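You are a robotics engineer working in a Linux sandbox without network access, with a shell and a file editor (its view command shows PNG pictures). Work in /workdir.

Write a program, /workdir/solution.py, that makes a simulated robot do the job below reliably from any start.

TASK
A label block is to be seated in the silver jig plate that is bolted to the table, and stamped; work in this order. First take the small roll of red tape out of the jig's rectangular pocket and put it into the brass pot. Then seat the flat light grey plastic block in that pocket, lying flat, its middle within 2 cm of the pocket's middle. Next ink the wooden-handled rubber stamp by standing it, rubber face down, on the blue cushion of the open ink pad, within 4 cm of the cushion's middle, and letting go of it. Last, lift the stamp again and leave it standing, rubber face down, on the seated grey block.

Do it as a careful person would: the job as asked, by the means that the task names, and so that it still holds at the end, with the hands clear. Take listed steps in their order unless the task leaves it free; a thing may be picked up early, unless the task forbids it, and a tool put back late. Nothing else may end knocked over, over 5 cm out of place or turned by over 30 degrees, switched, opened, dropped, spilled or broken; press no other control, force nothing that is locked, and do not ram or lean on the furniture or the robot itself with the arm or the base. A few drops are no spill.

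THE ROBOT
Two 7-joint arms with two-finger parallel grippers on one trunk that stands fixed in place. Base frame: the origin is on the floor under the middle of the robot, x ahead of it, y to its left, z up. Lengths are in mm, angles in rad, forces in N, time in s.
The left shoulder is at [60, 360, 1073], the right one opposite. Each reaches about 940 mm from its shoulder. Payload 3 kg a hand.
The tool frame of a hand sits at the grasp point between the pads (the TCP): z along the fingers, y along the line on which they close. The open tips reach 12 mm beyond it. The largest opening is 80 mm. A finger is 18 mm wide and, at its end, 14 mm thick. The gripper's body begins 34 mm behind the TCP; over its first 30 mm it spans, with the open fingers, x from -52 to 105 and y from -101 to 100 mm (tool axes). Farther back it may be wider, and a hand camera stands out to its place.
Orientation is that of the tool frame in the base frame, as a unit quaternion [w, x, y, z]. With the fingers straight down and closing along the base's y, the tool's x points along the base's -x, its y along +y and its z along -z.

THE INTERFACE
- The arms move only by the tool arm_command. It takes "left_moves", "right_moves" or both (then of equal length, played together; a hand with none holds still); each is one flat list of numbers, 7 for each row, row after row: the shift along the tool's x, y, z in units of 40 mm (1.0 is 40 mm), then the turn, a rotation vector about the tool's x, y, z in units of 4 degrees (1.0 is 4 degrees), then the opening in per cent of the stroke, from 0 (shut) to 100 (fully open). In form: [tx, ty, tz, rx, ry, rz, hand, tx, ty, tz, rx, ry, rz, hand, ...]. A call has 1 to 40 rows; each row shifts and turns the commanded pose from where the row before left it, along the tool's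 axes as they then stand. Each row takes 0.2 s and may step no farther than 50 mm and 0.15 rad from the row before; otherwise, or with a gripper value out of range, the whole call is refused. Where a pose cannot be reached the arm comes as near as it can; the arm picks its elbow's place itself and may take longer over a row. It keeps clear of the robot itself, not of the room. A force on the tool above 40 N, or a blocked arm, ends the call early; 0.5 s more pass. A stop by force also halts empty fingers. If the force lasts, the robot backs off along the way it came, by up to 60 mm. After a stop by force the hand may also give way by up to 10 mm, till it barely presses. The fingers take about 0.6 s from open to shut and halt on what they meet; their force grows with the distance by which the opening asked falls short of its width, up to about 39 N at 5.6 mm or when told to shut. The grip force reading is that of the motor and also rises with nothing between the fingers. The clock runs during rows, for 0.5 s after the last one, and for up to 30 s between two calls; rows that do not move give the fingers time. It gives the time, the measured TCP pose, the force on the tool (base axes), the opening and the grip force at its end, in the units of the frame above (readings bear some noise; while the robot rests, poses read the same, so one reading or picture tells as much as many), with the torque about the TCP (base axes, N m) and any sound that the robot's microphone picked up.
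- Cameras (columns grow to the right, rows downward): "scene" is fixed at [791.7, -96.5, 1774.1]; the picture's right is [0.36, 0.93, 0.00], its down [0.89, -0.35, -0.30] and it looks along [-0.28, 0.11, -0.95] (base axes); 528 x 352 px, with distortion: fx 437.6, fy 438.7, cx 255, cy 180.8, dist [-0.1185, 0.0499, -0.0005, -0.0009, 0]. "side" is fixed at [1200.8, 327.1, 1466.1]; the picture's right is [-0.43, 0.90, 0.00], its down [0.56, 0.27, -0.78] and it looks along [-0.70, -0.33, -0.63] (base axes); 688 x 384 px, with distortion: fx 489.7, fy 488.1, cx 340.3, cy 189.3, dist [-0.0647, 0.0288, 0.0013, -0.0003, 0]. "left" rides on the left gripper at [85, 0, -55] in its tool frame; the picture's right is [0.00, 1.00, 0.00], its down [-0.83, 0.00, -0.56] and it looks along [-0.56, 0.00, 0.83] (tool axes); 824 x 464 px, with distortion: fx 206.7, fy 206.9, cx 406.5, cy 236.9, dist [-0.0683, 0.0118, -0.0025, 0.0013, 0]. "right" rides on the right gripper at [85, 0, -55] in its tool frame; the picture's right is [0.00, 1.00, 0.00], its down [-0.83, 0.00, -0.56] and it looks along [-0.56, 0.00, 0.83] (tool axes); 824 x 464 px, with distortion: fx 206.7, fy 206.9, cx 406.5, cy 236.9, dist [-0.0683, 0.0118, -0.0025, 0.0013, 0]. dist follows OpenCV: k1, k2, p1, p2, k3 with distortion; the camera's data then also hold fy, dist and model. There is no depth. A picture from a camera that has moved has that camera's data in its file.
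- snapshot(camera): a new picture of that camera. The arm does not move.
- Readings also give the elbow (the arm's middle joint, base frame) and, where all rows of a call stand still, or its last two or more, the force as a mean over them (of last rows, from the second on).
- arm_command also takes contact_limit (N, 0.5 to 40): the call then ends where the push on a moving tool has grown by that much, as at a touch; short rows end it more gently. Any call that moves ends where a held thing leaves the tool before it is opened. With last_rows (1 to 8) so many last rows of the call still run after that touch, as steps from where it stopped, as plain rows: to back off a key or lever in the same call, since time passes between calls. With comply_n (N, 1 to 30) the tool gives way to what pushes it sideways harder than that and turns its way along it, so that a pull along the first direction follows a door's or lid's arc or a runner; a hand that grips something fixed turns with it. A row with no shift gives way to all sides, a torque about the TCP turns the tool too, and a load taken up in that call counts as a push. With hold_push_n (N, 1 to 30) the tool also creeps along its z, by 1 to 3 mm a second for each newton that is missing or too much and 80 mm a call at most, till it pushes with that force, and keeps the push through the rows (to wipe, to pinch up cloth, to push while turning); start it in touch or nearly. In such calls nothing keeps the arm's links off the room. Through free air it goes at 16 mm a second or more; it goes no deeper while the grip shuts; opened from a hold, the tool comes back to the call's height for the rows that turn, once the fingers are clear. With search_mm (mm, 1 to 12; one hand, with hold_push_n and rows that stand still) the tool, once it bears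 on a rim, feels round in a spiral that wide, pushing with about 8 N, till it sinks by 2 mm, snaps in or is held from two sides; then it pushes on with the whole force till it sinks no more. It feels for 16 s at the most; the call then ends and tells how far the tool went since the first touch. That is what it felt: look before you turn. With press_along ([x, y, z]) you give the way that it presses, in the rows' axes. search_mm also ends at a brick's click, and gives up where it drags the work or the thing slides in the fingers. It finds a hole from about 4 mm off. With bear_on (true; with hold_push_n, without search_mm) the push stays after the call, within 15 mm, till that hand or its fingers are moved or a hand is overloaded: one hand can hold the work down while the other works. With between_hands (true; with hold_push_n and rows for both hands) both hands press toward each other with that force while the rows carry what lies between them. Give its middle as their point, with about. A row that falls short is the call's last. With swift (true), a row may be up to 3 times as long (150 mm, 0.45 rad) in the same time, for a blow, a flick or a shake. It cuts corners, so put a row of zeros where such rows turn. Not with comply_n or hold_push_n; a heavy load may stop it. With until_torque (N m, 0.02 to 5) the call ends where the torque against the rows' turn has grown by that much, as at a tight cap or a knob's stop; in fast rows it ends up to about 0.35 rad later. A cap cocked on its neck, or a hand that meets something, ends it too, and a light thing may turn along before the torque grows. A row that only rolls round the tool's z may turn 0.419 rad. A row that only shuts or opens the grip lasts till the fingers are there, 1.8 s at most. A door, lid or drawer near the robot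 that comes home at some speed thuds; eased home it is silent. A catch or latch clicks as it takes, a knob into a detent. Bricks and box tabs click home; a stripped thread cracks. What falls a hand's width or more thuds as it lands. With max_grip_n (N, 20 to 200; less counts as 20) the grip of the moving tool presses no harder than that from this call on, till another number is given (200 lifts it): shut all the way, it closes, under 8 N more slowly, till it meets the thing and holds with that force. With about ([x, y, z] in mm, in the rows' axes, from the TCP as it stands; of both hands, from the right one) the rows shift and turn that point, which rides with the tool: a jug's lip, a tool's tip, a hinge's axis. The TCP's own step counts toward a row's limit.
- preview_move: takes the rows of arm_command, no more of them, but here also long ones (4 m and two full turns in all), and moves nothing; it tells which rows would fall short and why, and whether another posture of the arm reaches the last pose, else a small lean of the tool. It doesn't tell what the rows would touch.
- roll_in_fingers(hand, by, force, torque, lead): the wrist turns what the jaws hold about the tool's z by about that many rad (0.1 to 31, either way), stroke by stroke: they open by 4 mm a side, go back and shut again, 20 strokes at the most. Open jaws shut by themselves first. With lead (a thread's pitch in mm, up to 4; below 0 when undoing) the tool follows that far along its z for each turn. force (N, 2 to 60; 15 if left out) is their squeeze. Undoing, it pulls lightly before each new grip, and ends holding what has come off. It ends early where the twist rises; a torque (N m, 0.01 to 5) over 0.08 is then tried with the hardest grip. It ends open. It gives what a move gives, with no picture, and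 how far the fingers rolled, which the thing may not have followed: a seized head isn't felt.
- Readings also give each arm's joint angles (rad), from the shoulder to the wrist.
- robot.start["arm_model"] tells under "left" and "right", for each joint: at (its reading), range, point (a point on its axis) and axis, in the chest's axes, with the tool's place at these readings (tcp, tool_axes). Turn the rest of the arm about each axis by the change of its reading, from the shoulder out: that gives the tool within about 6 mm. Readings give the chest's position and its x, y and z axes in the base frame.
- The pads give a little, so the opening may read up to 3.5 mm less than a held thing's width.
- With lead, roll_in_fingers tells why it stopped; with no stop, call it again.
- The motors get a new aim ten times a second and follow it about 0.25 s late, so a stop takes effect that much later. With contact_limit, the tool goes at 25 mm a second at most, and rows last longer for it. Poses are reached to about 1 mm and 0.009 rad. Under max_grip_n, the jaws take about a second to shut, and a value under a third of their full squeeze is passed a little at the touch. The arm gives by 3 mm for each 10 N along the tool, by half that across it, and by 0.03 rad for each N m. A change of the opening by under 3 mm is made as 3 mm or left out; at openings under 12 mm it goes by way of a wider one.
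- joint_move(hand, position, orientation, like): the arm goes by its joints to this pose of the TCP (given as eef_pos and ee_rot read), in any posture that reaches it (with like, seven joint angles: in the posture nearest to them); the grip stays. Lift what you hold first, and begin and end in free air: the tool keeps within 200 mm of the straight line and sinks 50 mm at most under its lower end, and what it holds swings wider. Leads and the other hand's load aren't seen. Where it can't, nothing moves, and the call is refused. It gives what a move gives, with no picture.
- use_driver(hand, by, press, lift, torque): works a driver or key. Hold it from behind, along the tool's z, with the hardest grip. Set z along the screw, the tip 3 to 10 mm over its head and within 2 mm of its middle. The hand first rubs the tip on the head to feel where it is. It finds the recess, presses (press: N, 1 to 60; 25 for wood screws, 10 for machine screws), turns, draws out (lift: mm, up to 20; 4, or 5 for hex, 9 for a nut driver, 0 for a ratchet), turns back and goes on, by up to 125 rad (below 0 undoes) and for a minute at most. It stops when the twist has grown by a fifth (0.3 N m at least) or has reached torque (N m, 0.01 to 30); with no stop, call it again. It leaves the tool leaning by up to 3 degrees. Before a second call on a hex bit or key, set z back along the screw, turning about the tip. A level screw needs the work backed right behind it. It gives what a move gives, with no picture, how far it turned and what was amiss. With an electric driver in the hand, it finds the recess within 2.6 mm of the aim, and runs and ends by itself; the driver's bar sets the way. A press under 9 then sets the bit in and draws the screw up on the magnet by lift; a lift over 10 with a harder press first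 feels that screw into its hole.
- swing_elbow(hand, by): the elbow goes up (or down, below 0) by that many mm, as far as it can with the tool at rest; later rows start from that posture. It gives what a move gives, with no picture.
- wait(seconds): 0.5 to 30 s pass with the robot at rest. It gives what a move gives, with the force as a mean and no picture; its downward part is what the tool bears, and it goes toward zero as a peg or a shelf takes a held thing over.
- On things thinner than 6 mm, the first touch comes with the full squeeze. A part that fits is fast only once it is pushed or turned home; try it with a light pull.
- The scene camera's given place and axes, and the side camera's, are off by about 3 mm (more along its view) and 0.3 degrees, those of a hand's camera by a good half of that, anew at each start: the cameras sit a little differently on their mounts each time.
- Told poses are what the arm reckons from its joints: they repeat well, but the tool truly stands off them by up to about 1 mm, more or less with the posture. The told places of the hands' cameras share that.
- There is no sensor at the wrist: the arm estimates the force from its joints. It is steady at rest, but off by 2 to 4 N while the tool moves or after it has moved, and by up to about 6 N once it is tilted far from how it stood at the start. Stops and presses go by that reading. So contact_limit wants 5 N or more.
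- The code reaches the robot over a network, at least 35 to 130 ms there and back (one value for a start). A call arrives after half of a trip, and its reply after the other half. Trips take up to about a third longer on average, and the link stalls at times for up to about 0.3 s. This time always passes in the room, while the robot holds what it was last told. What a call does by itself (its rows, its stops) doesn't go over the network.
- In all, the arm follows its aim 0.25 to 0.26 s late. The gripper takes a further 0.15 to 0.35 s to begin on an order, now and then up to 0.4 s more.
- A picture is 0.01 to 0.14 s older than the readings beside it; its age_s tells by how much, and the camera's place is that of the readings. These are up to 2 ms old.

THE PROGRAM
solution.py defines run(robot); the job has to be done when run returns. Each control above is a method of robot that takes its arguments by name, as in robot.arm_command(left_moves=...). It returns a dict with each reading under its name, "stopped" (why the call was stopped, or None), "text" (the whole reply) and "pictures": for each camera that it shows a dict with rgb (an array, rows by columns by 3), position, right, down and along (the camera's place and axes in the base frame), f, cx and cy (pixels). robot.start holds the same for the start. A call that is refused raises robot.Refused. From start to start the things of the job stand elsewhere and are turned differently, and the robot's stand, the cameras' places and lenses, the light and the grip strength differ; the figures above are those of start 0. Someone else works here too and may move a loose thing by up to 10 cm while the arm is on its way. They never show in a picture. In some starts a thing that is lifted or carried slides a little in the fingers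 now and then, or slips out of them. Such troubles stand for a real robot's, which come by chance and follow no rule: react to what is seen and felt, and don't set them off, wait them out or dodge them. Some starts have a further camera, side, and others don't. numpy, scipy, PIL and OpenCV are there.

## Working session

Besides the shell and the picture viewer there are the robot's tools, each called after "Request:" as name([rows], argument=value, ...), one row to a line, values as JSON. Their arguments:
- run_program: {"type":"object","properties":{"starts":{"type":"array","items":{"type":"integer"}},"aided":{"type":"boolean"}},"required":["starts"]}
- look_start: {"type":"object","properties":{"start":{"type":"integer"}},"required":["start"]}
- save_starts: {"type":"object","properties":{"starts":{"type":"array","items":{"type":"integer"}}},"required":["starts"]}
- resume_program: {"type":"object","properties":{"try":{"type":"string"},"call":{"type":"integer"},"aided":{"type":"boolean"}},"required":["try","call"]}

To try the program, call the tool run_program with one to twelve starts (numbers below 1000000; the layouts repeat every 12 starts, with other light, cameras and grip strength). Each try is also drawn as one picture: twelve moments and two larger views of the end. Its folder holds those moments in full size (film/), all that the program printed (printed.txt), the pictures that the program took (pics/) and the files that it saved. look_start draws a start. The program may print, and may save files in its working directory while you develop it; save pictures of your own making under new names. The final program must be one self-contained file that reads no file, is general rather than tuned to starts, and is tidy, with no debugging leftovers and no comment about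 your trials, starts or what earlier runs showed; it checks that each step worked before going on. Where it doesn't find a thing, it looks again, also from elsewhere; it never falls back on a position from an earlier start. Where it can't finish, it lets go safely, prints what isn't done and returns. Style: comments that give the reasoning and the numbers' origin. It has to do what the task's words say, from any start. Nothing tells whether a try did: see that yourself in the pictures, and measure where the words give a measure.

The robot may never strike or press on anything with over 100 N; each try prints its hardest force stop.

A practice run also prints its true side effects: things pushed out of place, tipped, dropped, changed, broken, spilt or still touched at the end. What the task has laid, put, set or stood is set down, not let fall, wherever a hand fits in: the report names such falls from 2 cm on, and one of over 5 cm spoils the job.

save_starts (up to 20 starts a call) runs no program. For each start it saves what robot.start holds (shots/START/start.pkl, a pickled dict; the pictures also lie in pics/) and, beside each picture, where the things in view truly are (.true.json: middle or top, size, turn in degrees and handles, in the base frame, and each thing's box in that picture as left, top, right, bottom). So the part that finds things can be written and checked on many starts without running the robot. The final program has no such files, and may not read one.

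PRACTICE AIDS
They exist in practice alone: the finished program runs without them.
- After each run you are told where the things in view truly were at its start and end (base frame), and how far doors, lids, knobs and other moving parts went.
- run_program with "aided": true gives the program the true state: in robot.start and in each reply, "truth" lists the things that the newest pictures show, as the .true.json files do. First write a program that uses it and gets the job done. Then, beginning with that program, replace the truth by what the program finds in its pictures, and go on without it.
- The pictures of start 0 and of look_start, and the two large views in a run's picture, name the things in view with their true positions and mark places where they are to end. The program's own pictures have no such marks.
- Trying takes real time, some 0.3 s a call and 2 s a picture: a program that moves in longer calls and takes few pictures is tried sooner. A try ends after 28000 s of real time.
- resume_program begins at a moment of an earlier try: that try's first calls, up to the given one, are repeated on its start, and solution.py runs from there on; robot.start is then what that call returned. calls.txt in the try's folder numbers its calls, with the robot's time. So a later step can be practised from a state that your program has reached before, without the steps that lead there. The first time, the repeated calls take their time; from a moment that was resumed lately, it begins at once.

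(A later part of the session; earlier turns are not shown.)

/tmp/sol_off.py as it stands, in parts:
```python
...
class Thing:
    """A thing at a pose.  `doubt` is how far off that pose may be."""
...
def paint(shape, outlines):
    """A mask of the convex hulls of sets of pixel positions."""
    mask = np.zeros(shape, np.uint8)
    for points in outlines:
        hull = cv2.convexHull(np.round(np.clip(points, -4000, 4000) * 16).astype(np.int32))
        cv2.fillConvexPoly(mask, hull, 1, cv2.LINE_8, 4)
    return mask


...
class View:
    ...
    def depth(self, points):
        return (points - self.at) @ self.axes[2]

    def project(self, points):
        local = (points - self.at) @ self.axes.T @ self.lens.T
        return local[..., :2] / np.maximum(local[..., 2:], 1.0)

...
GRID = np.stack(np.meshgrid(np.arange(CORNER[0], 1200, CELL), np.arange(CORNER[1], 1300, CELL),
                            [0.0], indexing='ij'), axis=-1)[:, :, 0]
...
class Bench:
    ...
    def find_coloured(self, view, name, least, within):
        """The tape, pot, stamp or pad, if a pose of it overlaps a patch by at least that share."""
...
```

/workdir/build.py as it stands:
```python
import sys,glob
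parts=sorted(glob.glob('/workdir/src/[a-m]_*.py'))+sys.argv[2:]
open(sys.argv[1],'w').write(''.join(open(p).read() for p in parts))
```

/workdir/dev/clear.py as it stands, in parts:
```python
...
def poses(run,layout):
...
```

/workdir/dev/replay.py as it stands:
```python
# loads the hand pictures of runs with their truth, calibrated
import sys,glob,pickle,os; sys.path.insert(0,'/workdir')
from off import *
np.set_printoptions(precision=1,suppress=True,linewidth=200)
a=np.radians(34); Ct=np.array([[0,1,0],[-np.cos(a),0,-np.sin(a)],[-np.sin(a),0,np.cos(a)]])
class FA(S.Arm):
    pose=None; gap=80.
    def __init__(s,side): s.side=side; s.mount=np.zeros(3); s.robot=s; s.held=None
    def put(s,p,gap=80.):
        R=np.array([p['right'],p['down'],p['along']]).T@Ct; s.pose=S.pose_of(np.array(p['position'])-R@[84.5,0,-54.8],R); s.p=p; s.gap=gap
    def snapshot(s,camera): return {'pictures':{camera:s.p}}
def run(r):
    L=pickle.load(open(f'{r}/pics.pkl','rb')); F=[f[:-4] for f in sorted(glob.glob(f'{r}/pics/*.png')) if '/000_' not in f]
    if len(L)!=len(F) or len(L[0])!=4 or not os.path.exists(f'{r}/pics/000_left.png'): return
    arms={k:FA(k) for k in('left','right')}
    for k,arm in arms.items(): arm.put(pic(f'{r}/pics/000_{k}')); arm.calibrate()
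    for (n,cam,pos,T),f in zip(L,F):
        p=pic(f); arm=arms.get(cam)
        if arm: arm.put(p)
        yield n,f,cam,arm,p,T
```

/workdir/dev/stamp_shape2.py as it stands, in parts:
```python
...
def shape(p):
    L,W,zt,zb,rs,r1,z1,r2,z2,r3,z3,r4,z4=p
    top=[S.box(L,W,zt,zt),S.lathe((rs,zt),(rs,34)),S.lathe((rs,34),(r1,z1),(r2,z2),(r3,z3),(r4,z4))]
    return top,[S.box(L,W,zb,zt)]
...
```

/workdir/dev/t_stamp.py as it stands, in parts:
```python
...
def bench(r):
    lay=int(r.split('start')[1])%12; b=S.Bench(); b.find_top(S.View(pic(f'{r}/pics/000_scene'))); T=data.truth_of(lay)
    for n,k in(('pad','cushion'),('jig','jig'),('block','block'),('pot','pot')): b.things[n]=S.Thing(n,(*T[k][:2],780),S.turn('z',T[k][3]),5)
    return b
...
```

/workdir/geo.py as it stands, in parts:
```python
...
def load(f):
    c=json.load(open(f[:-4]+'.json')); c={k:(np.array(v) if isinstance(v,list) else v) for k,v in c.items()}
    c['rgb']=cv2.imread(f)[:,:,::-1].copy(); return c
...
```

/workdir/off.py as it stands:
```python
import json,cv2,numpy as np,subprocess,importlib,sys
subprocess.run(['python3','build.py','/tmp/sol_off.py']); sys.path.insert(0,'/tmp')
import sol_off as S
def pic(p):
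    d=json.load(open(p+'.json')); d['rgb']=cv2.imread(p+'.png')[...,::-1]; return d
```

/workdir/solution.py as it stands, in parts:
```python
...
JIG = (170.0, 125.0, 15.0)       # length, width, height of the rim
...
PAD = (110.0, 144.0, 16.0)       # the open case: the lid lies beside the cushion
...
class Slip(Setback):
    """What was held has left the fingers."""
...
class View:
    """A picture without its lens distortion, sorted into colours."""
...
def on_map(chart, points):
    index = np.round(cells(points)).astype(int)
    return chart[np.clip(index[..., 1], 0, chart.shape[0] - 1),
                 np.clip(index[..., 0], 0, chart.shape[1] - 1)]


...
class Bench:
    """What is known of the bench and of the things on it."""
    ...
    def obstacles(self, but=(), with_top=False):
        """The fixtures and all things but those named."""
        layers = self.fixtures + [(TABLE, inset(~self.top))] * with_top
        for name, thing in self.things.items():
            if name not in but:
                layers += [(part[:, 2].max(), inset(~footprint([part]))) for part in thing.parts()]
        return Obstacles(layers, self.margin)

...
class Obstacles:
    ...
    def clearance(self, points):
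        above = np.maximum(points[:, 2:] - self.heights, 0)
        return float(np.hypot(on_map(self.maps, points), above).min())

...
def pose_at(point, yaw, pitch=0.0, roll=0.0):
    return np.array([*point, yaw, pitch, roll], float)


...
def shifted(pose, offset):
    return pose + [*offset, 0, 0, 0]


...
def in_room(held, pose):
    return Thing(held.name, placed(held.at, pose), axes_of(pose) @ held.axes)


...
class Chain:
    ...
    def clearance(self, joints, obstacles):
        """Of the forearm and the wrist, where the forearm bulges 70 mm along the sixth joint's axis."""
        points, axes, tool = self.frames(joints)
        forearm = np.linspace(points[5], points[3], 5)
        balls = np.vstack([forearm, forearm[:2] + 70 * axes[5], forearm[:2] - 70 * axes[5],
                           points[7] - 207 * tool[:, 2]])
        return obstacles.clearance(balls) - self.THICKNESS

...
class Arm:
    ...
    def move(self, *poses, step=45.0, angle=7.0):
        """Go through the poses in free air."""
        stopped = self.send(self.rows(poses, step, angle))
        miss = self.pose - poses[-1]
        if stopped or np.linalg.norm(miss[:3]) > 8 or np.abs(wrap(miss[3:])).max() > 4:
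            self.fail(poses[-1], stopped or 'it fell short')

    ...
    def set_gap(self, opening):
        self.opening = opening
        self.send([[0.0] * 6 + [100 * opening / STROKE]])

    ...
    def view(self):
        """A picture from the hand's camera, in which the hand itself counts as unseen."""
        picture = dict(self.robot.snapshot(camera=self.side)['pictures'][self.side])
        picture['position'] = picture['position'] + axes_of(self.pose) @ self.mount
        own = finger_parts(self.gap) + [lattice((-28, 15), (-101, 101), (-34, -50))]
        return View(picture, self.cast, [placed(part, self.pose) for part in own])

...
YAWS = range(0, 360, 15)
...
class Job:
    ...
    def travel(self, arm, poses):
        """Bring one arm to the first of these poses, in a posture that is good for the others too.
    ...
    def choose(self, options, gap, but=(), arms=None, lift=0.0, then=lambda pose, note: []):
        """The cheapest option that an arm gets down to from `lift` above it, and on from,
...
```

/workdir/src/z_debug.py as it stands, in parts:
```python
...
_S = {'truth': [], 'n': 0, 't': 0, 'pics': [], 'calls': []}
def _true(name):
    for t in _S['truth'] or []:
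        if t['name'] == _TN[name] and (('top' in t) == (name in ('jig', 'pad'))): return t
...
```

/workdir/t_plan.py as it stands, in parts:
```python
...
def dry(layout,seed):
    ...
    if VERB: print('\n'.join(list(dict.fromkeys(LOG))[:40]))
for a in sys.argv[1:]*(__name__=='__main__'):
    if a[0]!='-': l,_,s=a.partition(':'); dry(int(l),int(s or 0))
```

```bash
cd /workdir; cat > dev/z_drop.py <<'E'

# practice only: tip the stamp over near the flat things, several times a try
_D = {'left': 3, 'rng': None, 'views': []}
_sd = Job.set_down
def _sd2(self, arm, places, target):
    held = arm.held
    if held.name != 'stamp' or not _D['left'] or not ({'pad', 'block'} & set(target)) or abs(np.linalg.norm(held.at) - 60) > 8 or not self.things['stamp'].upright:
        return _sd(self, arm, places, target)
    rng = _D['rng'] = _D['rng'] or np.random.default_rng(int(self.things['jig'].at[0] * 1000))
    for _ in range(40):
        base = self.things[rng.choice(['jig', 'pad'])]; part = base.parts()[0]; mid = part.mean(axis=0)
        size = np.array((JIG if base.name == 'jig' else PAD)[:2]) / 2; k = rng.integers(2); loc = rng.uniform(-1, 1, 2) * size; loc[k] = rng.choice([-1, 1]) * (size[k] + rng.uniform(-25, 20))
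        at = mid + base.axes @ [*loc, 0]; at[2] = 845
        if on_map(self.bench.inside, at) < 75: continue
        opts = []
        for yaw in YAWS:
            for pitch in (-45, -30, 0, 30, 45):
                pose = pose_at(at, yaw, pitch); th = in_room(held, pose)
                if 0.2 < th.axes[2, 2] < 0.72:
                    pts = np.vstack(th.parts()); pose = shifted(pose, (*(at - th.at - 39 * th.axes[:, 2])[:2], 812 - pts[:, 2].min()))
                    if self.bench.obstacles(['stamp']).clearance(np.vstack(in_room(held, pose).parts())) > 5: opts.append((rng.uniform(0, 30), pose, None))
        try: _, poses, _ = self.choose(opts, 70, ['stamp'], [arm], 30.0)
        except Setback: continue
        _D['left'] -= 1; print('DROP near', base.name, at[:2].round())
        self.travel(arm, poses); arm.move(poses[1]); arm.held = None; arm.set_gap(70.0)
        raise Slip('test drop')
    return _sd(self, arm, places, target)
Job.set_down = _sd2
_fc = Bench.find_coloured
def _fc2(self, view, name, least, within):
    t = _true('stamp')
    if name == 'stamp' and t and t['tilt'] > 20 and least < 0.7:
        _D['views'].append(dict(n=_S['n'], truth=t, at=view.at, cast=view.cast, pic={k: v for k, v in _S['pic'].items()}, seen=np.packbits(view.seen),
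                                things={k: (v.at.copy(), v.axes.copy(), v.doubt) for k, v in self.things.items()}, top=np.packbits(self.top), within=within))
    return _fc(self, view, name, least, within)
Bench.find_coloured = _fc2
_sc = View.sort_colours
def _sc2(self, rgb, cast): self.cast = cast; _sc(self, rgb, cast)
View.sort_colours = _sc2
_run3 = run
def run(robot):
    global _b
    class _Q:
        @staticmethod
        def print(s):
            if not s.startswith(('A setback', 'DROP')): __builtins__['print'](s) if isinstance(__builtins__, dict) else __builtins__.print(s)
    _b = _Q
    _run3(robot); _pickle.dump(_D['views'], open('lying.pkl', 'wb'))
E
python3 build.py solution.py src/z_debug.py dev/z_drop.py
cat > /tmp/t4.py <<'E'
import sys; sys.argv=['x']; sys.path.insert(0,'/workdir')
import t_plan as T; S=T.S
src=open('/workdir/dev/z_drop.py').read().split('_fc = ')[0]
exec(src,S.__dict__)
for l in (0,3,5,8):
    S._D['left']=3; S._D['rng']=None; T.dry(l,0); print([x for x in T.LOG if 'DROP' in x])
E
python3 /tmp/t4.py | cut -c1-250
```

```text
0:0 All done. tL tL sL sL sL sL sL  press 1 hops 4 rows 788 link 36 fix 38 cpu 12 trouble 3  A setback: test drop.
['DROP near pad [687. 303.]', 'DROP near pad [702. 319.]', 'DROP near pad [622. 217.]']
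3:0 All done. tL tR sR sR sR sR sR  press 1 hops 3 rows 845 link 44 fix 38 cpu 16 trouble 3  A setback: test drop.
['DROP near jig [ 665. -167.]', 'DROP near jig [ 668. -217.]', 'DROP near jig [ 631. -173.]']
5:0 All done. tR tR sR sR sR sR sR  press 1 hops 2 rows 702 link 45 fix 22 cpu 12 trouble 3  A setback: test drop.
['DROP near pad [ 609. -205.]', 'DROP near pad [ 654. -255.]', 'DROP near jig [ 284. -679.]']
8:0 All done. tR tR sL sL sL sL sL  press 1 hops 3 rows 798 link 50 fix 32 cpu 13 trouble 3  A setback: test drop.
['DROP near jig [ 626. -164.]', 'DROP near pad [652. 227.]', 'DROP near jig [ 683. -157.]']
```

Request:
run_program(starts=[3000,3001,3003,3005,3007,3010], aided=true)

```text
start 3000: the program ran to its end; ended at 392 s after 209 calls; force stops 0; side effects: none; picture: runs/043_start3000/film.png
truly, at the start (base frame, mm): insulating tape middle [656.0, -194.0, 799.0], turned 28.0 degrees; brass oil pot middle [682.0, 135.0, 820.0], turned 138.0 degrees; plastic test coupon middle [630.0, -14.0, 786.0], turned -90.0 degrees; pocket of the coupon jig top [660.0, -200.0, 790.0], turned -90.0 degrees; rubber stamp middle [802.0, 83.0, 819.0], turned -7.0 degrees; ink pad top [635.0, 288.0, 794.0], turned 38.0 degrees; ink pad middle [612.0, 317.0, 788.0], turned 38.0 degrees; spindle tool middle [899.0, 373.0, 849.0], turned 43.0 degrees
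truly, at the end (base frame, mm): insulating tape middle [680.0, 135.0, 814.0], turned -180.0 degrees; brass oil pot middle [682.0, 135.0, 820.0], turned 138.0 degrees; plastic test coupon middle [662.0, -201.0, 796.0], turned -90.0 degrees; pocket of the coupon jig top [660.0, -200.0, 790.0], turned -90.0 degrees; rubber stamp middle [662.0, -201.0, 841.0], turned 110.0 degrees; ink pad top [635.0, 288.0, 794.0], turned 38.0 degrees; red stop button middle [590.0, -650.0, 873.0], slid to -0.0 (shut 0.0, open 5.0); green start button middle [590.0, -585.0, 873.0], slid to -0.0 (shut 0.0, open 5.0); vacuum valve lever middle [595.0, -778.0, 889.0], turned to 0.0 degrees (shut 0.0, open 90.0)
truly, parts that move: red stop button slides from 0 (shut) to 5 (open) mm: -0 at the start, -0 to -0 on the way, -0 at the end; green start button slides from 0 (shut) to 5 (open) mm: -0 at the start, -0 to -0 on the way, -0 at the end; vacuum valve lever turns from 0 (shut) to 90 (open) degrees: 0 at the start, 0 to 0 on the way, 0 at the end; speed dial turns from 0 (shut) to 270 (open) degrees: 90 at the start, 90 to 90 on the way, 90 at the end; spindle shaft turns from 0 (shut) to 360 (open) degrees: 0 at the start, 0 to 0 on the way, 0 at the end
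All done.
END t 392.3 calls 209 cpu 50

start 3001: the program ran to its end; ended at 701 s after 447 calls; force stops 0; side effects: none; picture: runs/043_start3001/film.png
truly, at the start (base frame, mm): insulating tape middle [664.0, -252.0, 799.0], turned -23.0 degrees; brass oil pot middle [814.0, 12.0, 820.0], turned -179.0 degrees; plastic test coupon middle [586.0, 109.0, 786.0], turned -90.0 degrees; pocket of the coupon jig top [660.0, -250.0, 790.0], turned -90.0 degrees; rubber stamp middle [737.0, 157.0, 819.0], turned -64.0 degrees; ink pad top [620.0, 313.0, 794.0], turned -172.0 degrees; ink pad middle [625.0, 277.0, 788.0], turned -172.0 degrees; spindle tool middle [899.0, 323.0, 849.0], turned 43.0 degrees
truly, at the end (base frame, mm): insulating tape middle [813.0, 10.0, 814.0], turned 30.0 degrees; brass oil pot middle [811.0, 10.0, 820.0], turned -179.0 degrees; plastic test coupon middle [662.0, -251.0, 796.0], turned -90.0 degrees; pocket of the coupon jig top [660.0, -250.0, 790.0], turned -90.0 degrees; rubber stamp middle [656.0, -247.0, 841.0], turned -118.0 degrees; ink pad top [620.0, 313.0, 794.0], turned -172.0 degrees; green start button middle [590.0, -635.0, 873.0], slid to -0.0 (shut 0.0, open 5.0); red stop button middle [590.0, -700.0, 873.0], slid to -0.0 (shut 0.0, open 5.0); vacuum valve lever middle [595.0, -828.0, 889.0], turned to 0.0 degrees (shut 0.0, open 90.0)
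truly, parts that move: green start button slides from 0 (shut) to 5 (open) mm: -0 at the start, -0 to -0 on the way, -0 at the end; red stop button slides from 0 (shut) to 5 (open) mm: -0 at the start, -0 to -0 on the way, -0 at the end; vacuum valve lever turns from 0 (shut) to 90 (open) degrees: 0 at the start, 0 to 0 on the way, 0 at the end; speed dial turns from 0 (shut) to 270 (open) degrees: 90 at the start, 90 to 90 on the way, 90 at the end; spindle shaft turns from 0 (shut) to 360 (open) degrees: 0 at the start, 0 to 0 on the way, 0 at the end
All done.
END t 700.8 calls 447 cpu 125

start 3003: the program ran to its end; ended at 378 s after 214 calls; force stops 0; side effects: none; picture: runs/043_start3003/film.png
truly, at the start (base frame, mm): insulating tape middle [609.0, -232.0, 799.0], turned -128.0 degrees; brass oil pot middle [665.0, 80.0, 820.0], turned -81.0 degrees; plastic test coupon middle [575.0, -56.0, 786.0], turned -90.0 degrees; pocket of the coupon jig top [610.0, -250.0, 790.0], turned -90.0 degrees; rubber stamp middle [773.0, 39.0, 819.0], turned -109.0 degrees; ink pad top [517.0, 211.0, 794.0], turned -87.0 degrees; ink pad middle [553.0, 213.0, 788.0], turned -87.0 degrees; spindle tool middle [849.0, 323.0, 849.0], turned 43.0 degrees; green start button middle [540.0, -635.0, 873.0], slid to -0.0 (shut 0.0, open 5.0)
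truly, at the end (base frame, mm): insulating tape middle [668.0, 80.0, 815.0], turned -150.0 degrees; brass oil pot middle [666.0, 80.0, 820.0], turned -81.0 degrees; plastic test coupon middle [612.0, -250.0, 796.0], turned -90.0 degrees; pocket of the coupon jig top [610.0, -250.0, 790.0], turned -90.0 degrees; rubber stamp middle [607.0, -251.0, 841.0], turned -100.0 degrees; ink pad top [517.0, 211.0, 794.0], turned -87.0 degrees; green start button middle [540.0, -635.0, 873.0], slid to -0.0 (shut 0.0, open 5.0); red stop button middle [540.0, -700.0, 873.0], slid to -0.0 (shut 0.0, open 5.0); vacuum valve lever middle [545.0, -828.0, 889.0], turned to 0.0 degrees (shut 0.0, open 90.0); speed dial middle [670.0, -670.0, 874.0], turned to 90.0 degrees (shut 0.0, open 270.0)
truly, parts that move: green start button slides from 0 (shut) to 5 (open) mm: -0 at the start, -0 to -0 on the way, -0 at the end; red stop button slides from 0 (shut) to 5 (open) mm: -0 at the start, -0 to -0 on the way, -0 at the end; vacuum valve lever turns from 0 (shut) to 90 (open) degrees: 0 at the start, 0 to 0 on the way, 0 at the end; speed dial turns from 0 (shut) to 270 (open) degrees: 90 at the start, 90 to 90 on the way, 90 at the end; spindle shaft turns from 0 (shut) to 360 (open) degrees: 0 at the start, 0 to 0 on the way, 0 at the end
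All done.
END t 378.4 calls 214 cpu 51

start 3005: the program ran to its end; ended at 406 s after 245 calls; force stops 0; side effects: none; picture: runs/043_start3005/film.png
truly, at the start (base frame, mm): insulating tape middle [256.0, -609.0, 799.0], turned 52.0 degrees; brass oil pot middle [531.0, -472.0, 820.0], turned -46.0 degrees; plastic test coupon middle [353.0, -408.0, 786.0], turned -135.0 degrees; pocket of the coupon jig top [255.0, -608.0, 790.0], turned -135.0 degrees; rubber stamp middle [612.0, -522.0, 819.0], turned -61.0 degrees; ink pad top [560.0, -189.0, 794.0], turned -159.0 degrees; green start button middle [-67.0, -831.0, 873.0], slid to -0.0 (shut 0.0, open 5.0); speed dial middle [0.0, -948.0, 874.0], turned to 90.0 degrees (shut 0.0, open 270.0); red stop button middle [-113.0, -877.0, 873.0], slid to -0.0 (shut 0.0, open 5.0); vacuum pump switch middle [-99.0, -1047.0, 877.0], turned to 0.0 degrees (shut 0.0, open 90.0); spindle plug middle [68.0, -823.0, 700.0], turned 135.0 degrees; vacuum valve lever middle [-200.0, -971.0, 889.0], turned to 0.0 degrees (shut 0.0, open 90.0); ink pad middle [573.0, -223.0, 788.0], turned -159.0 degrees
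truly, at the end (base frame, mm): insulating tape middle [531.0, -469.0, 814.0], turned -75.0 degrees; brass oil pot middle [532.0, -472.0, 820.0], turned -46.0 degrees; plastic test coupon middle [253.0, -608.0, 796.0], turned 45.0 degrees; pocket of the coupon jig top [255.0, -608.0, 790.0], turned -135.0 degrees; rubber stamp middle [254.0, -606.0, 841.0], turned 15.0 degrees; ink pad top [560.0, -190.0, 794.0], turned -159.0 degrees; green start button middle [-67.0, -831.0, 873.0], slid to -0.0 (shut 0.0, open 5.0); speed dial middle [0.0, -948.0, 874.0], turned to 90.0 degrees (shut 0.0, open 270.0); red stop button middle [-113.0, -877.0, 873.0], slid to -0.0 (shut 0.0, open 5.0); vacuum pump switch middle [-99.0, -1047.0, 877.0], turned to 0.0 degrees (shut 0.0, open 90.0); vacuum valve lever middle [-200.0, -971.0, 889.0], turned to 0.0 degrees (shut 0.0, open 90.0)
truly, parts that move: green start button slides from 0 (shut) to 5 (open) mm: -0 at the start, -0 to -0 on the way, -0 at the end; speed dial turns from 0 (shut) to 270 (open) degrees: 90 at the start, 90 to 90 on the way, 90 at the end; red stop button slides from 0 (shut) to 5 (open) mm: -0 at the start, -0 to -0 on the way, -0 at the end; vacuum pump switch turns from 0 (shut) to 90 (open) degrees: 0 at the start, 0 to 0 on the way, 0 at the end; vacuum valve lever turns from 0 (shut) to 90 (open) degrees: 0 at the start, 0 to 0 on the way, 0 at the end; spindle shaft turns from 0 (shut) to 360 (open) degrees: 0 at the start, 0 to 0 on the way, 0 at the end
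All done.
END t 405.7 calls 245 cpu 56

start 3007: the program ran to its end; ended at 613 s after 305 calls; force stops 0; side effects: stamp tipped; stamp on the floor; stamp was dropped, not set down; picture: runs/043_start3007/film.png
truly, at the start (base frame, mm): insulating tape middle [708.0, -319.0, 799.0], turned 152.0 degrees; brass oil pot middle [778.0, 60.0, 820.0], turned 51.0 degrees; plastic test coupon middle [639.0, -114.0, 786.0], turned -90.0 degrees; pocket of the coupon jig top [710.0, -300.0, 790.0], turned -90.0 degrees; rubber stamp middle [737.0, -61.0, 819.0], turned -109.0 degrees; ink pad top [709.0, 192.0, 794.0], turned -20.0 degrees; ink pad middle [721.0, 226.0, 788.0], turned -20.0 degrees; spindle tool middle [949.0, 273.0, 849.0], turned 43.0 degrees
truly, at the end (base frame, mm): insulating tape middle [781.0, 56.0, 814.0], turned -119.0 degrees; brass oil pot middle [780.0, 59.0, 820.0], turned 50.0 degrees; plastic test coupon middle [712.0, -300.0, 796.0], turned -90.0 degrees; pocket of the coupon jig top [710.0, -300.0, 790.0], turned -90.0 degrees; rubber stamp middle [-144.0, -947.0, 16.0], turned 74.0 degrees; ink pad top [709.0, 192.0, 794.0], turned -20.0 degrees; green start button middle [640.0, -685.0, 873.0], slid to -0.0 (shut 0.0, open 5.0); red stop button middle [640.0, -750.0, 873.0], slid to -0.0 (shut 0.0, open 5.0)
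truly, parts that move: green start button slides from 0 (shut) to 5 (open) mm: -0 at the start, -0 to -0 on the way, -0 at the end; red stop button slides from 0 (shut) to 5 (open) mm: -0 at the start, -0 to -0 on the way, -0 at the end; speed dial turns from 0 (shut) to 270 (open) degrees: 90 at the start, 90 to 90 on the way, 90 at the end; spindle shaft turns from 0 (shut) to 360 (open) degrees: 0 at the start, 0 to 0 on the way, 0 at the end
Not done: inking the stamp; standing the stamp on the block.
END t 613.1 calls 305 cpu 85

start 3010: the program ran to its end; ended at 486 s after 281 calls; force stops 0; side effects: stamp tipped; picture: runs/043_start3010/film.png
truly, at the start (base frame, mm): insulating tape middle [660.0, -231.0, 799.0], turned -90.0 degrees; brass oil pot middle [634.0, 80.0, 820.0], turned -131.0 degrees; plastic test coupon middle [612.0, -76.0, 786.0], turned -90.0 degrees; pocket of the coupon jig top [660.0, -250.0, 790.0], turned -90.0 degrees; rubber stamp middle [871.0, 18.0, 819.0], turned -155.0 degrees; ink pad top [661.0, 350.0, 794.0], turned -159.0 degrees; ink pad middle [674.0, 316.0, 788.0], turned -159.0 degrees; green start button middle [590.0, -635.0, 873.0], slid to -0.0 (shut 0.0, open 5.0); spindle tool middle [899.0, 323.0, 849.0], turned 43.0 degrees; speed dial middle [720.0, -670.0, 874.0], turned to 90.0 degrees (shut 0.0, open 270.0); spindle plug middle [680.0, -534.0, 700.0], turned 180.0 degrees
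truly, at the end (base frame, mm): insulating tape middle [632.0, 77.0, 815.0], turned -119.0 degrees; brass oil pot middle [634.0, 80.0, 820.0], turned -131.0 degrees; plastic test coupon middle [662.0, -250.0, 796.0], turned -90.0 degrees; pocket of the coupon jig top [660.0, -250.0, 790.0], turned -90.0 degrees; rubber stamp middle [687.0, 441.0, 796.0], turned -72.0 degrees; ink pad top [661.0, 350.0, 794.0], turned -159.0 degrees; green start button middle [590.0, -635.0, 873.0], slid to -0.0 (shut 0.0, open 5.0); red stop button middle [590.0, -700.0, 873.0], slid to -0.0 (shut 0.0, open 5.0); vacuum valve lever middle [595.0, -828.0, 889.0], turned to 0.0 degrees (shut 0.0, open 90.0)
truly, parts that move: green start button slides from 0 (shut) to 5 (open) mm: -0 at the start, -0 to -0 on the way, -0 at the end; speed dial turns from 0 (shut) to 270 (open) degrees: 90 at the start, 90 to 90 on the way, 90 at the end; red stop button slides from 0 (shut) to 5 (open) mm: -0 at the start, -0 to -0 on the way, -0 at the end; vacuum valve lever turns from 0 (shut) to 90 (open) degrees: 0 at the start, 0 to 0 on the way, 0 at the end; spindle shaft turns from 0 (shut) to 360 (open) degrees: 0 at the start, 0 to 0 on the way, 0 at the end
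Not done: standing the stamp on the block.
END t 486.1 calls 281 cpu 86
```

```bash
cd /workdir; for s in 3007 3010; do echo == $s; sed -n '/DROP/,$p' runs/043_start$s/log.txt | grep -v "hop \|> survey\|see\[[0-9]*\]$" | cut -c1-130 | awk '!(p==$0){print}{p=$0}' | head -62; done
```

```text
== 3007
DROP near jig [ 707. -218.]
A setback: test drop.
      true stamp [-144. -947.   16.] yaw 74 tilt 89  [132]
    see[132] MISSING ['stamp']
    see[135] MISSING ['stamp']
    see[138] MISSING ['stamp']
    see[141] MISSING ['stamp']
    see[144] MISSING ['stamp']
    see[149] MISSING ['stamp']
    see[154] MISSING ['stamp']
    see[159] MISSING ['stamp']
A setback: the stamp cannot be found.
    see[164] MISSING ['stamp']
    see[167] MISSING ['stamp']
    see[170] MISSING ['stamp']
    see[173] MISSING ['stamp']
    see[176] | stamp e[ 958.2 1046.1] -81.7d ±7 LYING
  > transfer [176] t=320 stamp pad
  > draw_out [176] t=320 stamp
A setback: no hand gets to the stamp.
    see[181] MISSING ['stamp']
    see[184] | stamp e[900.1 970.1] 37.4d ±6 LYING
  > transfer [184] t=340 stamp pad
    see[189] MISSING ['stamp']
    see[191] MISSING ['stamp']
    see[192] MISSING ['stamp']
A setback: the stamp is not where it was.
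    see[197] MISSING ['stamp']
    see[200] | stamp e[ 947.3 1041.8] -75.6d ±6 LYING
  > transfer [200] t=376 stamp pad
  > draw_out [200] t=376 stamp
A setback: no hand gets to the stamp.
    see[205] MISSING ['stamp']
    see[208] | stamp e[896.  974.2] -38.5d ±6 LYING
  > transfer [208] t=397 stamp pad
    see[211] | stamp e[ 964.9 1047.7] -78.1d ±5 LYING
  > draw_out [211] t=401 stamp
    see[216] MISSING ['stamp']
    see[218] MISSING ['stamp']
    see[219] MISSING ['stamp']
A setback: the stamp is not where it was.
    see[224] MISSING ['stamp']
    see[227] | stamp e[894.2 964.1] -21.0d ±7 LYING
  > transfer [227] t=440 stamp pad
    see[230] | stamp e[ 967.1 1047.8] -77.3d ±5 LYING
  > draw_out [230] t=443 stamp
    see[235] MISSING ['stamp']
    see[237] MISSING ['stamp']
    see[238] MISSING ['stamp']
A setback: the stamp is not where it was.
    see[243] | pad e[2.8 3.2] 1.6d ±15 MISSING ['stamp']
    see[246] MISSING ['stamp']
    see[249] MISSING ['stamp']
    see[254] MISSING ['stamp']
    see[257] | stamp e[ 957.1 1046.9] -81.1d ±7 LYING
  > transfer [257] t=506 stamp pad
  > draw_out [257] t=506 stamp
A setback: no hand gets to the stamp.
    see[262] MISSING ['stamp']
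    see[265] | stamp e[922.4 958.4] 82.7d ±6 LYING
  > transfer [265] t=525 stamp pad
  > draw_out [265] t=525 stamp
== 3010
DROP near jig [ 683. -189.]
A setback: test drop.
      true stamp [ 698. -120.  798.] yaw 56 tilt 98  [136]
    see[136] | stamp e[-14.1   9.2] 89.4d ±15
  > transfer [136] t=247 stamp pad
    see[139] | stamp e[0.8 0.4] 3.4d ±7 LYING
    see[142] | stamp e[ 0.5 -0.5] 3.4d ±5 LYING
  > pick [143] t=268 left [ 675.7 -107.   801.5 -210.6  -35.     0. ]
  > set_down [147] t=276 left
      true stamp [654. 355. 859.] yaw -145 tilt 7  [150]
    hold stamp  err [ 0.8 -1.9 -0.5] tilt 0 true 7
    see[150] | pad e[0.  2.7] -0.1d ±5
    touch [152] short by [ 0.2 -0.3 14. ]
      true stamp [660. 357. 833.] yaw -146 tilt 0  [155]
    see[155] | stamp e[ 1.3 -1.8] 0.6d ±5
  > transfer [155] t=288 stamp block
    see[158] | stamp e[ 1.2 -0.9] 2.8d ±5
  > pick [159] t=296 left [661.2 356.1 854.  -90.   30.    0. ]
DROP near pad [666. 407.]
A setback: test drop.
      true stamp [687. 441. 796.] yaw -72 tilt 89  [172]
    see[172] | stamp e[0.5 6.9] 86.6d ±16
  > transfer [172] t=318 stamp block
    see[175] MISSING ['stamp']
    see[177] MISSING ['stamp']
    see[178] MISSING ['stamp']
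A setback: the stamp is not where it was.
    see[183] | stamp e[0.6 6.7] 86.7d ±16
  > transfer [183] t=335 stamp block
    see[186] MISSING ['stamp']
    see[188] MISSING ['stamp']
    see[189] MISSING ['stamp']
A setback: the stamp is not where it was.
  > transfer [194] t=352 stamp block
    see[197] MISSING ['stamp']
    see[199] MISSING ['stamp']
    see[200] MISSING ['stamp']
A setback: the stamp is not where it was.
  > transfer [205] t=369 stamp block
    see[208] MISSING ['stamp']
    see[210] MISSING ['stamp']
    see[211] MISSING ['stamp']
A setback: the stamp is not where it was.
  > transfer [216] t=386 stamp block
    see[219] MISSING ['stamp']
    see[221] MISSING ['stamp']
    see[222] MISSING ['stamp']
A setback: the stamp is not where it was.
  > transfer [227] t=402 stamp block
    see[230] MISSING ['stamp']
    see[232] MISSING ['stamp']
    see[233] MISSING ['stamp']
A setback: the stamp is not where it was.
  > transfer [238] t=419 stamp block
    see[241] MISSING ['stamp']
    see[243] MISSING ['stamp']
    see[244] MISSING ['stamp']
A setback: the stamp is not where it was.
  > transfer [249] t=436 stamp block
    see[252] MISSING ['stamp']
    see[254] MISSING ['stamp']
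    see[255] MISSING ['stamp']
```

```bash
cd /workdir; ls runs/043_start3010/pics | sed -n 30,60p | grep png | tr '\n' ' '; sed -n 120,133p runs/043_start3007/calls.txt | tr '\n' ';'; python3 - <<'E'
import pickle,cv2,numpy as np
V=pickle.load(open('runs/043_start3010/lying.pkl','rb'))
print([(v['n'],v['at'].round()) for v in V][:10])
ims=[]
for v in V:
    if v['n'] in (172,175,177):
        im=np.array(v['pic']['rgb'])[...,::-1]
        if im.shape[1]<600: im=cv2.resize(im[170:310,330:528],None,fx=3,fy=3)
        else: im=im[:420,150:744]
        ims.append(im)
cv2.imwrite('/tmp/m.png',np.hstack(ims))
E
```

```text
031_right.png 041_right.png 047_right.png 051_right.png 066_scene.png 070_right.png 079_right.png 086_right.png 090_right.png 093_right.png 097_right.png 103_right.png 108_right.png 136_right.png 148_left.png 164_scene.png 120 207.5 s arm_command;121 212.0 s arm_command;122 213.9 s arm_command;123 214.8 s arm_command;124 216.4 s preview_move;125 219.8 s arm_command;126 220.7 s arm_command;127 221.9 s arm_command;128 223.4 s arm_command;129 224.8 s arm_command;130 224.9 s preview_move;131 231.1 s arm_command;132 231.1 s snapshot;133 233.0 s preview_move;[(136, array([ 886.,   60., 2173.])), (139, array([ 591., -110.,  929.])), (142, array([ 707., -128.,  955.])), (172, array([ 886.,   60., 2173.])), (175, array([616., 376., 905.])), (177, array([616., 377., 975.])), (178, array([ 886.,   60., 2173.])), (183, array([ 886.,   60., 2173.])), (186, array([615., 377., 905.])), (188, array([615., 378., 975.]))]
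```

View /tmp/m.png

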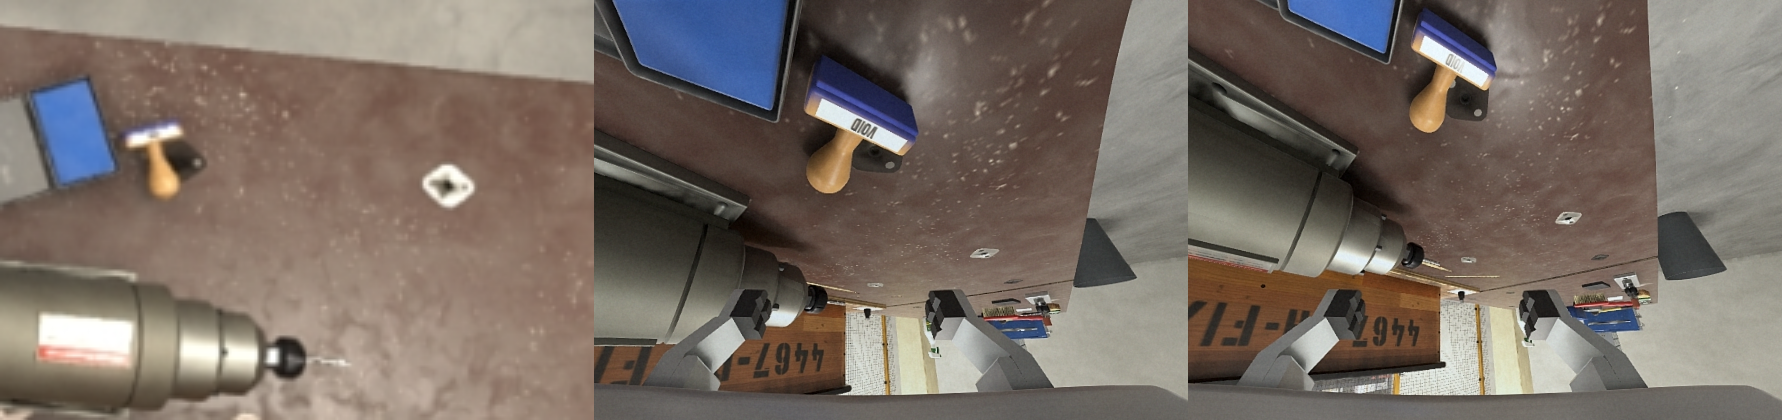

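```bash
cd /workdir; cat > dev/t_lying.py <<'E'
# offline check of the stamp finder on the saved views of a fallen stamp
import sys,glob,pickle; sys.path.insert(0,'/workdir')
from off import *
np.set_printoptions(precision=0,suppress=True,linewidth=200)
def load(pat='runs/*/lying.pkl'):
    for f in sorted(glob.glob(pat)):
        last=None
        for v in pickle.load(open(f,'rb')):
            t=v['truth']
            if t['centre'][2]<700: continue
            key=(tuple(np.round(np.array(t['centre'])/3)),tuple(np.round(v['at']/15)))
            last=last or set()
            if key in last: continue
            last.add(key); v['run']=f.split('/')[1]; yield v
def setup(v):
    p=dict(v['pic']); p['position']=v['at']; view=S.View(p,v['cast'])
    view.seen=np.unpackbits(v['seen'])[:view.seen.size].reshape(view.shape)>0
    b=S.Bench(); b.top=np.unpackbits(v['top'])[:S.GRID[...,0].size].reshape(S.GRID.shape[:2])>0
    for k,(at,ax,d) in v['things'].items(): b.things[k]=S.Thing(k,at,ax,d)
    return view,b
if __name__=='__main__':
    tiles=[]
    for v in load(*[a for a in sys.argv[1:] if a[0]!='-']):
        view,b=setup(v); t=v['truth']; c=np.array(t['centre'])
        if '-u' in sys.argv: b.things['stamp']=S.Thing('stamp',c,np.eye(3))
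        th=b.find_coloured(view,'stamp',0.65,v['within'])
        far=v['at'][2]>1400; s=f"{v['run'][:3]}_{v['run'][-2:]} {v['n']} {'S' if far else 'h'} z{c[2]:.0f} t{t['tilt']:.0f} "
        if th:
            e=th.at+39*th.axes[:,2]-c; dt=np.degrees(np.arccos(th.axes[2,2]))-t['tilt']
            s+=f"e{e} dt {dt:.0f}"; bad=np.linalg.norm(e)>(14 if far else 5) or abs(dt)>(25 if far else 8)
        else: s+='MISSING'; bad=True
        R=tiles.append((bad,far,s,v,view,th))
    for far in (True,False):
        T=[x for x in tiles if x[1]==far]; print('scene' if far else 'hand',len(T),'bad',sum(x[0] for x in T)); print('; '.join(x[2] for x in T if x[0]))
    out=[]
    for bad,far,s,v,view,th in tiles:
        if bad or '-a' in sys.argv:
            p=v['pic']; lens=np.array([[p['f'],0,p['cx']],[0,p.get('fy',p['f']),p['cy']],[0,0,1]])
            im=cv2.undistort(cv2.copyMakeBorder(np.array(p['rgb'])[...,::-1],30,30,30,30,0),view.lens,np.array(p['dist']))
            c=np.array(v['truth']['centre']); u=view.project(c); r=62*view.lens[0,0]/max(view.depth(c),60); k=80/r
            im=cv2.warpAffine(im,np.array([[k,0,80-k*u[0]],[0,k,80-k*u[1]]]),(160,160))
            for part in th.parts() if th else []:
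                cv2.polylines(im,[cv2.convexHull(((view.project(part)-u)*k+80).astype(np.int32))],True,(0,255,0),1)
            cv2.putText(im,' '.join(s.split()[:3]),(2,12),0,0.42,(0,255,255),1); out.append(im)
    out=out[:60]; out+=[np.zeros((160,160,3),np.uint8)]*(-len(out)%10)
    if out: cv2.imwrite('/tmp/m.png',np.vstack([np.hstack(out[i:i+10]) for i in range(0,len(out),10)]))
E
python3 dev/t_lying.py -a; grep -c "A setback" runs/043*/log.txt;  python3 - <<'E'
import pickle,numpy as np
C=pickle.load(open('/workdir/runs/043_start3007/calls.pkl','rb'))
from scipy.spatial.transform import Rotation as R
for n,k,kw,x in C[124:131]:
    if 'right_eef_pos' in x: w,*v=x['right_ee_rot']; print(n,k,np.round(x['right_eef_pos']),round(x['right_finger_gap']),R.from_quat([*v,w]).as_matrix()[:,2].round(2),np.round(x['right_force'],1))
E
```

```text
scene 12 bad 7
043_01 135 S z796 t89 MISSING; 043_01 176 S z801 t86 e[  6. -12.  18.] dt -86; 043_03 116 S z796 t89 e[ 7. 14. 23.] dt -89; 043_03 174 S z800 t81 e[ 1.  3. 19.] dt -81; 043_05 198 S z798 t96 MISSING; 043_10 136 S z798 t98 e[-14.   9.  21.] dt -98; 043_10 172 S z796 t89 e[ 0.  7. 23.] dt -89
hand 44 bad 19
043_01 116 h z804 t74 e[ 0. -0. -8.] dt 17; 043_01 119 h z804 t74 e[ 1. -0. -8.] dt 17; 043_01 132 h z796 t89 MISSING; 043_01 134 h z796 t89 MISSING; 043_01 181 h z801 t86 e[ 5. -1. -5.] dt 5; 043_01 184 h z801 t86 e[  5. -15.   1.] dt 23; 043_01 187 h z801 t86 e[  2. -12.   1.] dt 23; 043_01 195 h z801 t86 e[ 4. -1. -5.] dt 5; 043_01 198 h z801 t86 e[  6. -16.   1.] dt 23; 043_01 415 h z801 t86 MISSING; 043_01 417 h z801 t86 MISSING; 043_01 429 h z801 t86 e[ 1. -1. -5.] dt 5; 043_03 177 h z800 t81 e[ 3.  0. -4.] dt 10; 043_03 180 h z800 t81 e[ 1.  1. -4.] dt 10; 043_05 124 h z827 t21 e[ 9.  3. -8.] dt -21; 043_05 206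 h z798 t96 e[-1.  5. -2.] dt -5; 043_05 219 h z796 t89 MISSING; 043_10 175 h z796 t89 MISSING; 043_10 177 h z796 t89 MISSING
runs/043_start3000/log.txt:2
runs/043_start3001/log.txt:6
runs/043_start3003/log.txt:2
runs/043_start3005/log.txt:3
runs/043_start3007/log.txt:11
runs/043_start3010/log.txt:13
125 arm_command [ 691. -210.  902.] 30 [ 0.44 -0.25 -0.86] [0.1 1.3 0.5]
126 arm_command [ 692. -208.  872.] 30 [ 0.43 -0.25 -0.87] [1.1 1.9 2.1]
127 arm_command [ 692. -209.  872.] 70 [ 0.43 -0.25 -0.87] [1.  1.9 3. ]
128 arm_command [ 691. -209.  931.] 70 [ 0.43 -0.25 -0.87] [0.4 2.4 0.5]
129 arm_command [ 692. -209.  932.] 80 [ 0.43 -0.25 -0.87] [0.1 2.6 0.8]
131 arm_command [ 357. -628. 1151.] 80 [ 0.  0. -1.] [-0.5  1.1  0. ]
```

View /tmp/m.png

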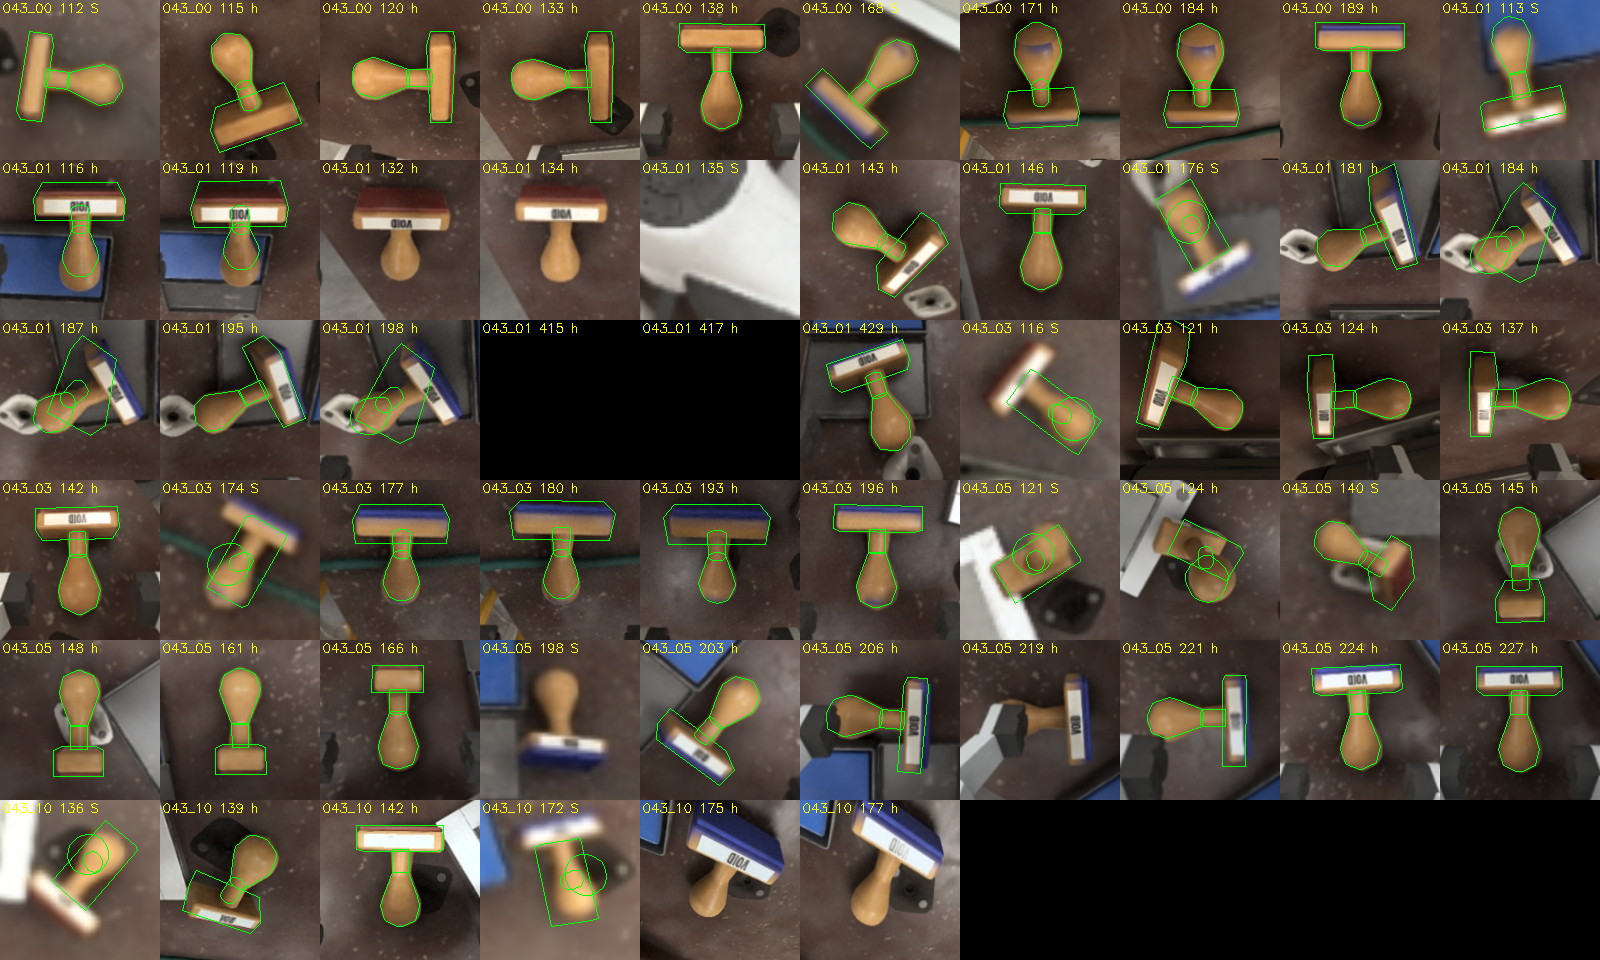

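```bash
cd /workdir; cp -r src dev/src_v6_draw2; grep -n "FACES\|FRINGES" src/[a-f]*.py | cut -c1-170; head -40 dev/t_stamp.py | cut -c1-200; ls dev/*.py | wc -l; head -30 dev/t_reg.py | cut -c1-220
```

```text
src/a_head.py:82:FACES = {**SHAPES,
src/a_head.py:88:FRINGES = {'stamp': [box(61, 31, 4, 16)]}
src/b_vision.py:118:    pixels = view.project(np.vstack(posed(np.zeros(len(units))).parts(FACES)))
src/b_vision.py:128:                        for parts in (thing.parts(FACES), thing.parts(FRINGES))]
src/b_vision.py:160:        self.mask = (hull if len(FACES[name]) == 1 else binary_fill_holes(mask)) & view.seen
src/b_vision.py:169:        outline = (self.view.outline(thing.parts(FACES)) & self.open
src/b_vision.py:170:                   | self.view.outline(thing.parts(FRINGES)) & self.mask)
src/b_vision.py:175:        outline = self.view.outline(thing.parts(FACES))
src/b_vision.py:176:        pixels = self.view.project(np.vstack(thing.parts(FACES))).astype(np.float32)
src/b_vision.py:183:            return self.weight[self.view.outline(thing.parts(FACES))].sum()
src/b_vision.py:210:        inside = view.outline(guess.parts(FACES)) & view.seen
src/c_bench.py:137:            outline = view.outline(thing.parts(FACES)) & patch.open
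src/c_bench.py:146:        name, face = patch.name, np.vstack(FACES[patch.name]) @ posture.T
src/c_bench.py:152:        sizes = [(patch.view.outline(guess.parts(FACES)) & patch.open).sum() for guess in guesses]
src/c_bench.py:159:        middle = np.vstack(thing.parts(FACES)).mean(axis=0)
import sys; sys.path.insert(0,'/workdir/dev')
from replay import *; import data
def bench(r):
    lay=int(r.split('start')[1])%12; b=S.Bench(); b.find_top(S.View(pic(f'{r}/pics/000_scene'))); T=data.truth_of(lay)
    for n,k in(('pad','cushion'),('jig','jig'),('block','block'),('pot','pot')): b.things[n]=S.Thing(n,(*T[k][:2],780),S.turn('z',T[k][3]),5)
    return b
def view(cam,arm,p):
    return arm.view() if arm else S.View(p)
if __name__=='__main__':
  out=[]
  for r,ns in(('runs/022_start19',(108,111)),('runs/022_start20',(152,153))):
    b=bench(r); b.things['block']=S.Thing('block',b.things['jig'].at+10*S.UP,b.things['jig'].axes)
    for n,f,cam,arm,p,T in run(r):
        if n in ns:
            v=view(cam,arm,p); im=np.repeat(v.light[...,None],3,2).astype(np.uint8)//2
            for i,m in enumerate(S.patches(v,'stamp')): im[m]=[(0,0,255),(0,255,0),(255,0,0),(0,255,255),(255,0,255),(255,255,0)][i%6]
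            th=b.find_coloured(v,'stamp',0.3)
            if th is not None:
                print(n,th.at,th.upright); c,_=cv2.findContours(v.outline(th.parts()).astype(np.uint8),0,1); cv2.drawContours(im,c,-1,(255,255,255),1)
            out.append(cv2.resize(im,(884,524)))
  cv2.imwrite('/tmp/a.png',np.vstack([np.hstack(out[:2]),np.hstack(out[2:])]))
44
# regression of find_coloured on the pictures of runs: t_reg.py 'runs/02[12]_*'
import sys,re,time; sys.path.insert(0,'/workdir/dev')
from t_stamp import *
E={}; t0=time.time(); cnt=0
for r in sorted(glob.glob(sys.argv[1])):
    want={}
    for l in open(r+'/log.txt'):
        m=re.match(r'\s+see\[(\d+)\]',l)
        if m and 12<int(m[1])<200: want.setdefault(int(m[1]),set()).update(re.findall(r'tape|stamp|pot|pad',l))
    b=bench(r); last={}
    for n,f,cam,arm,p,T in run(r):
        last.update({k:t for k,t in T.items() if t})
        for k in('block','pot'):
            if k in last: c=np.array(last[k]['centre']); b.things[k]=S.Thing(k,c-[0,0,6 if k=='block' else 40],S.turn('z',last[k]['yaw']),5)
        b.things.pop('tape',None); b.things.pop('stamp',None)
        if 'tape' in last and S.apart(last['tape']['centre'],b.things['pot'].at)<20 and last['tape']['centre'][2]<830: b.things['tape']=S.Thing('tape',last['tape']['centre'],S.turn('x',90))
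        if not want.get(n): continue
        v=view(cam,arm,p)
        for k in want[n]:
            t=T[k]
            if not t: continue
            keep=b.things.get(k)
            if k in('tape','stamp'): b.things[k]=S.Thing(k,t['centre'],S.turn('x',90*(t['tilt']>45 and t['tilt']<135)))
            th=b.find_coloured(v,k,0.65,130); cnt+=1
            if keep is None: b.things.pop(k,None)
            else: b.things[k]=keep
            c=np.array(t.get('centre',t.get('top')))
            e=S.apart(th.at+th.axes@[0,0,39 if k=='stamp' else 0],c) if th else 999
            E.setdefault((k,cam=='scene'),[]).append(min(e,20))
            if e>(10 if cam=='scene' else 8 if k=='pad' else 5): print(r[5:],n,cam,k,round(e,1),th and (th.at,th.upright))
```

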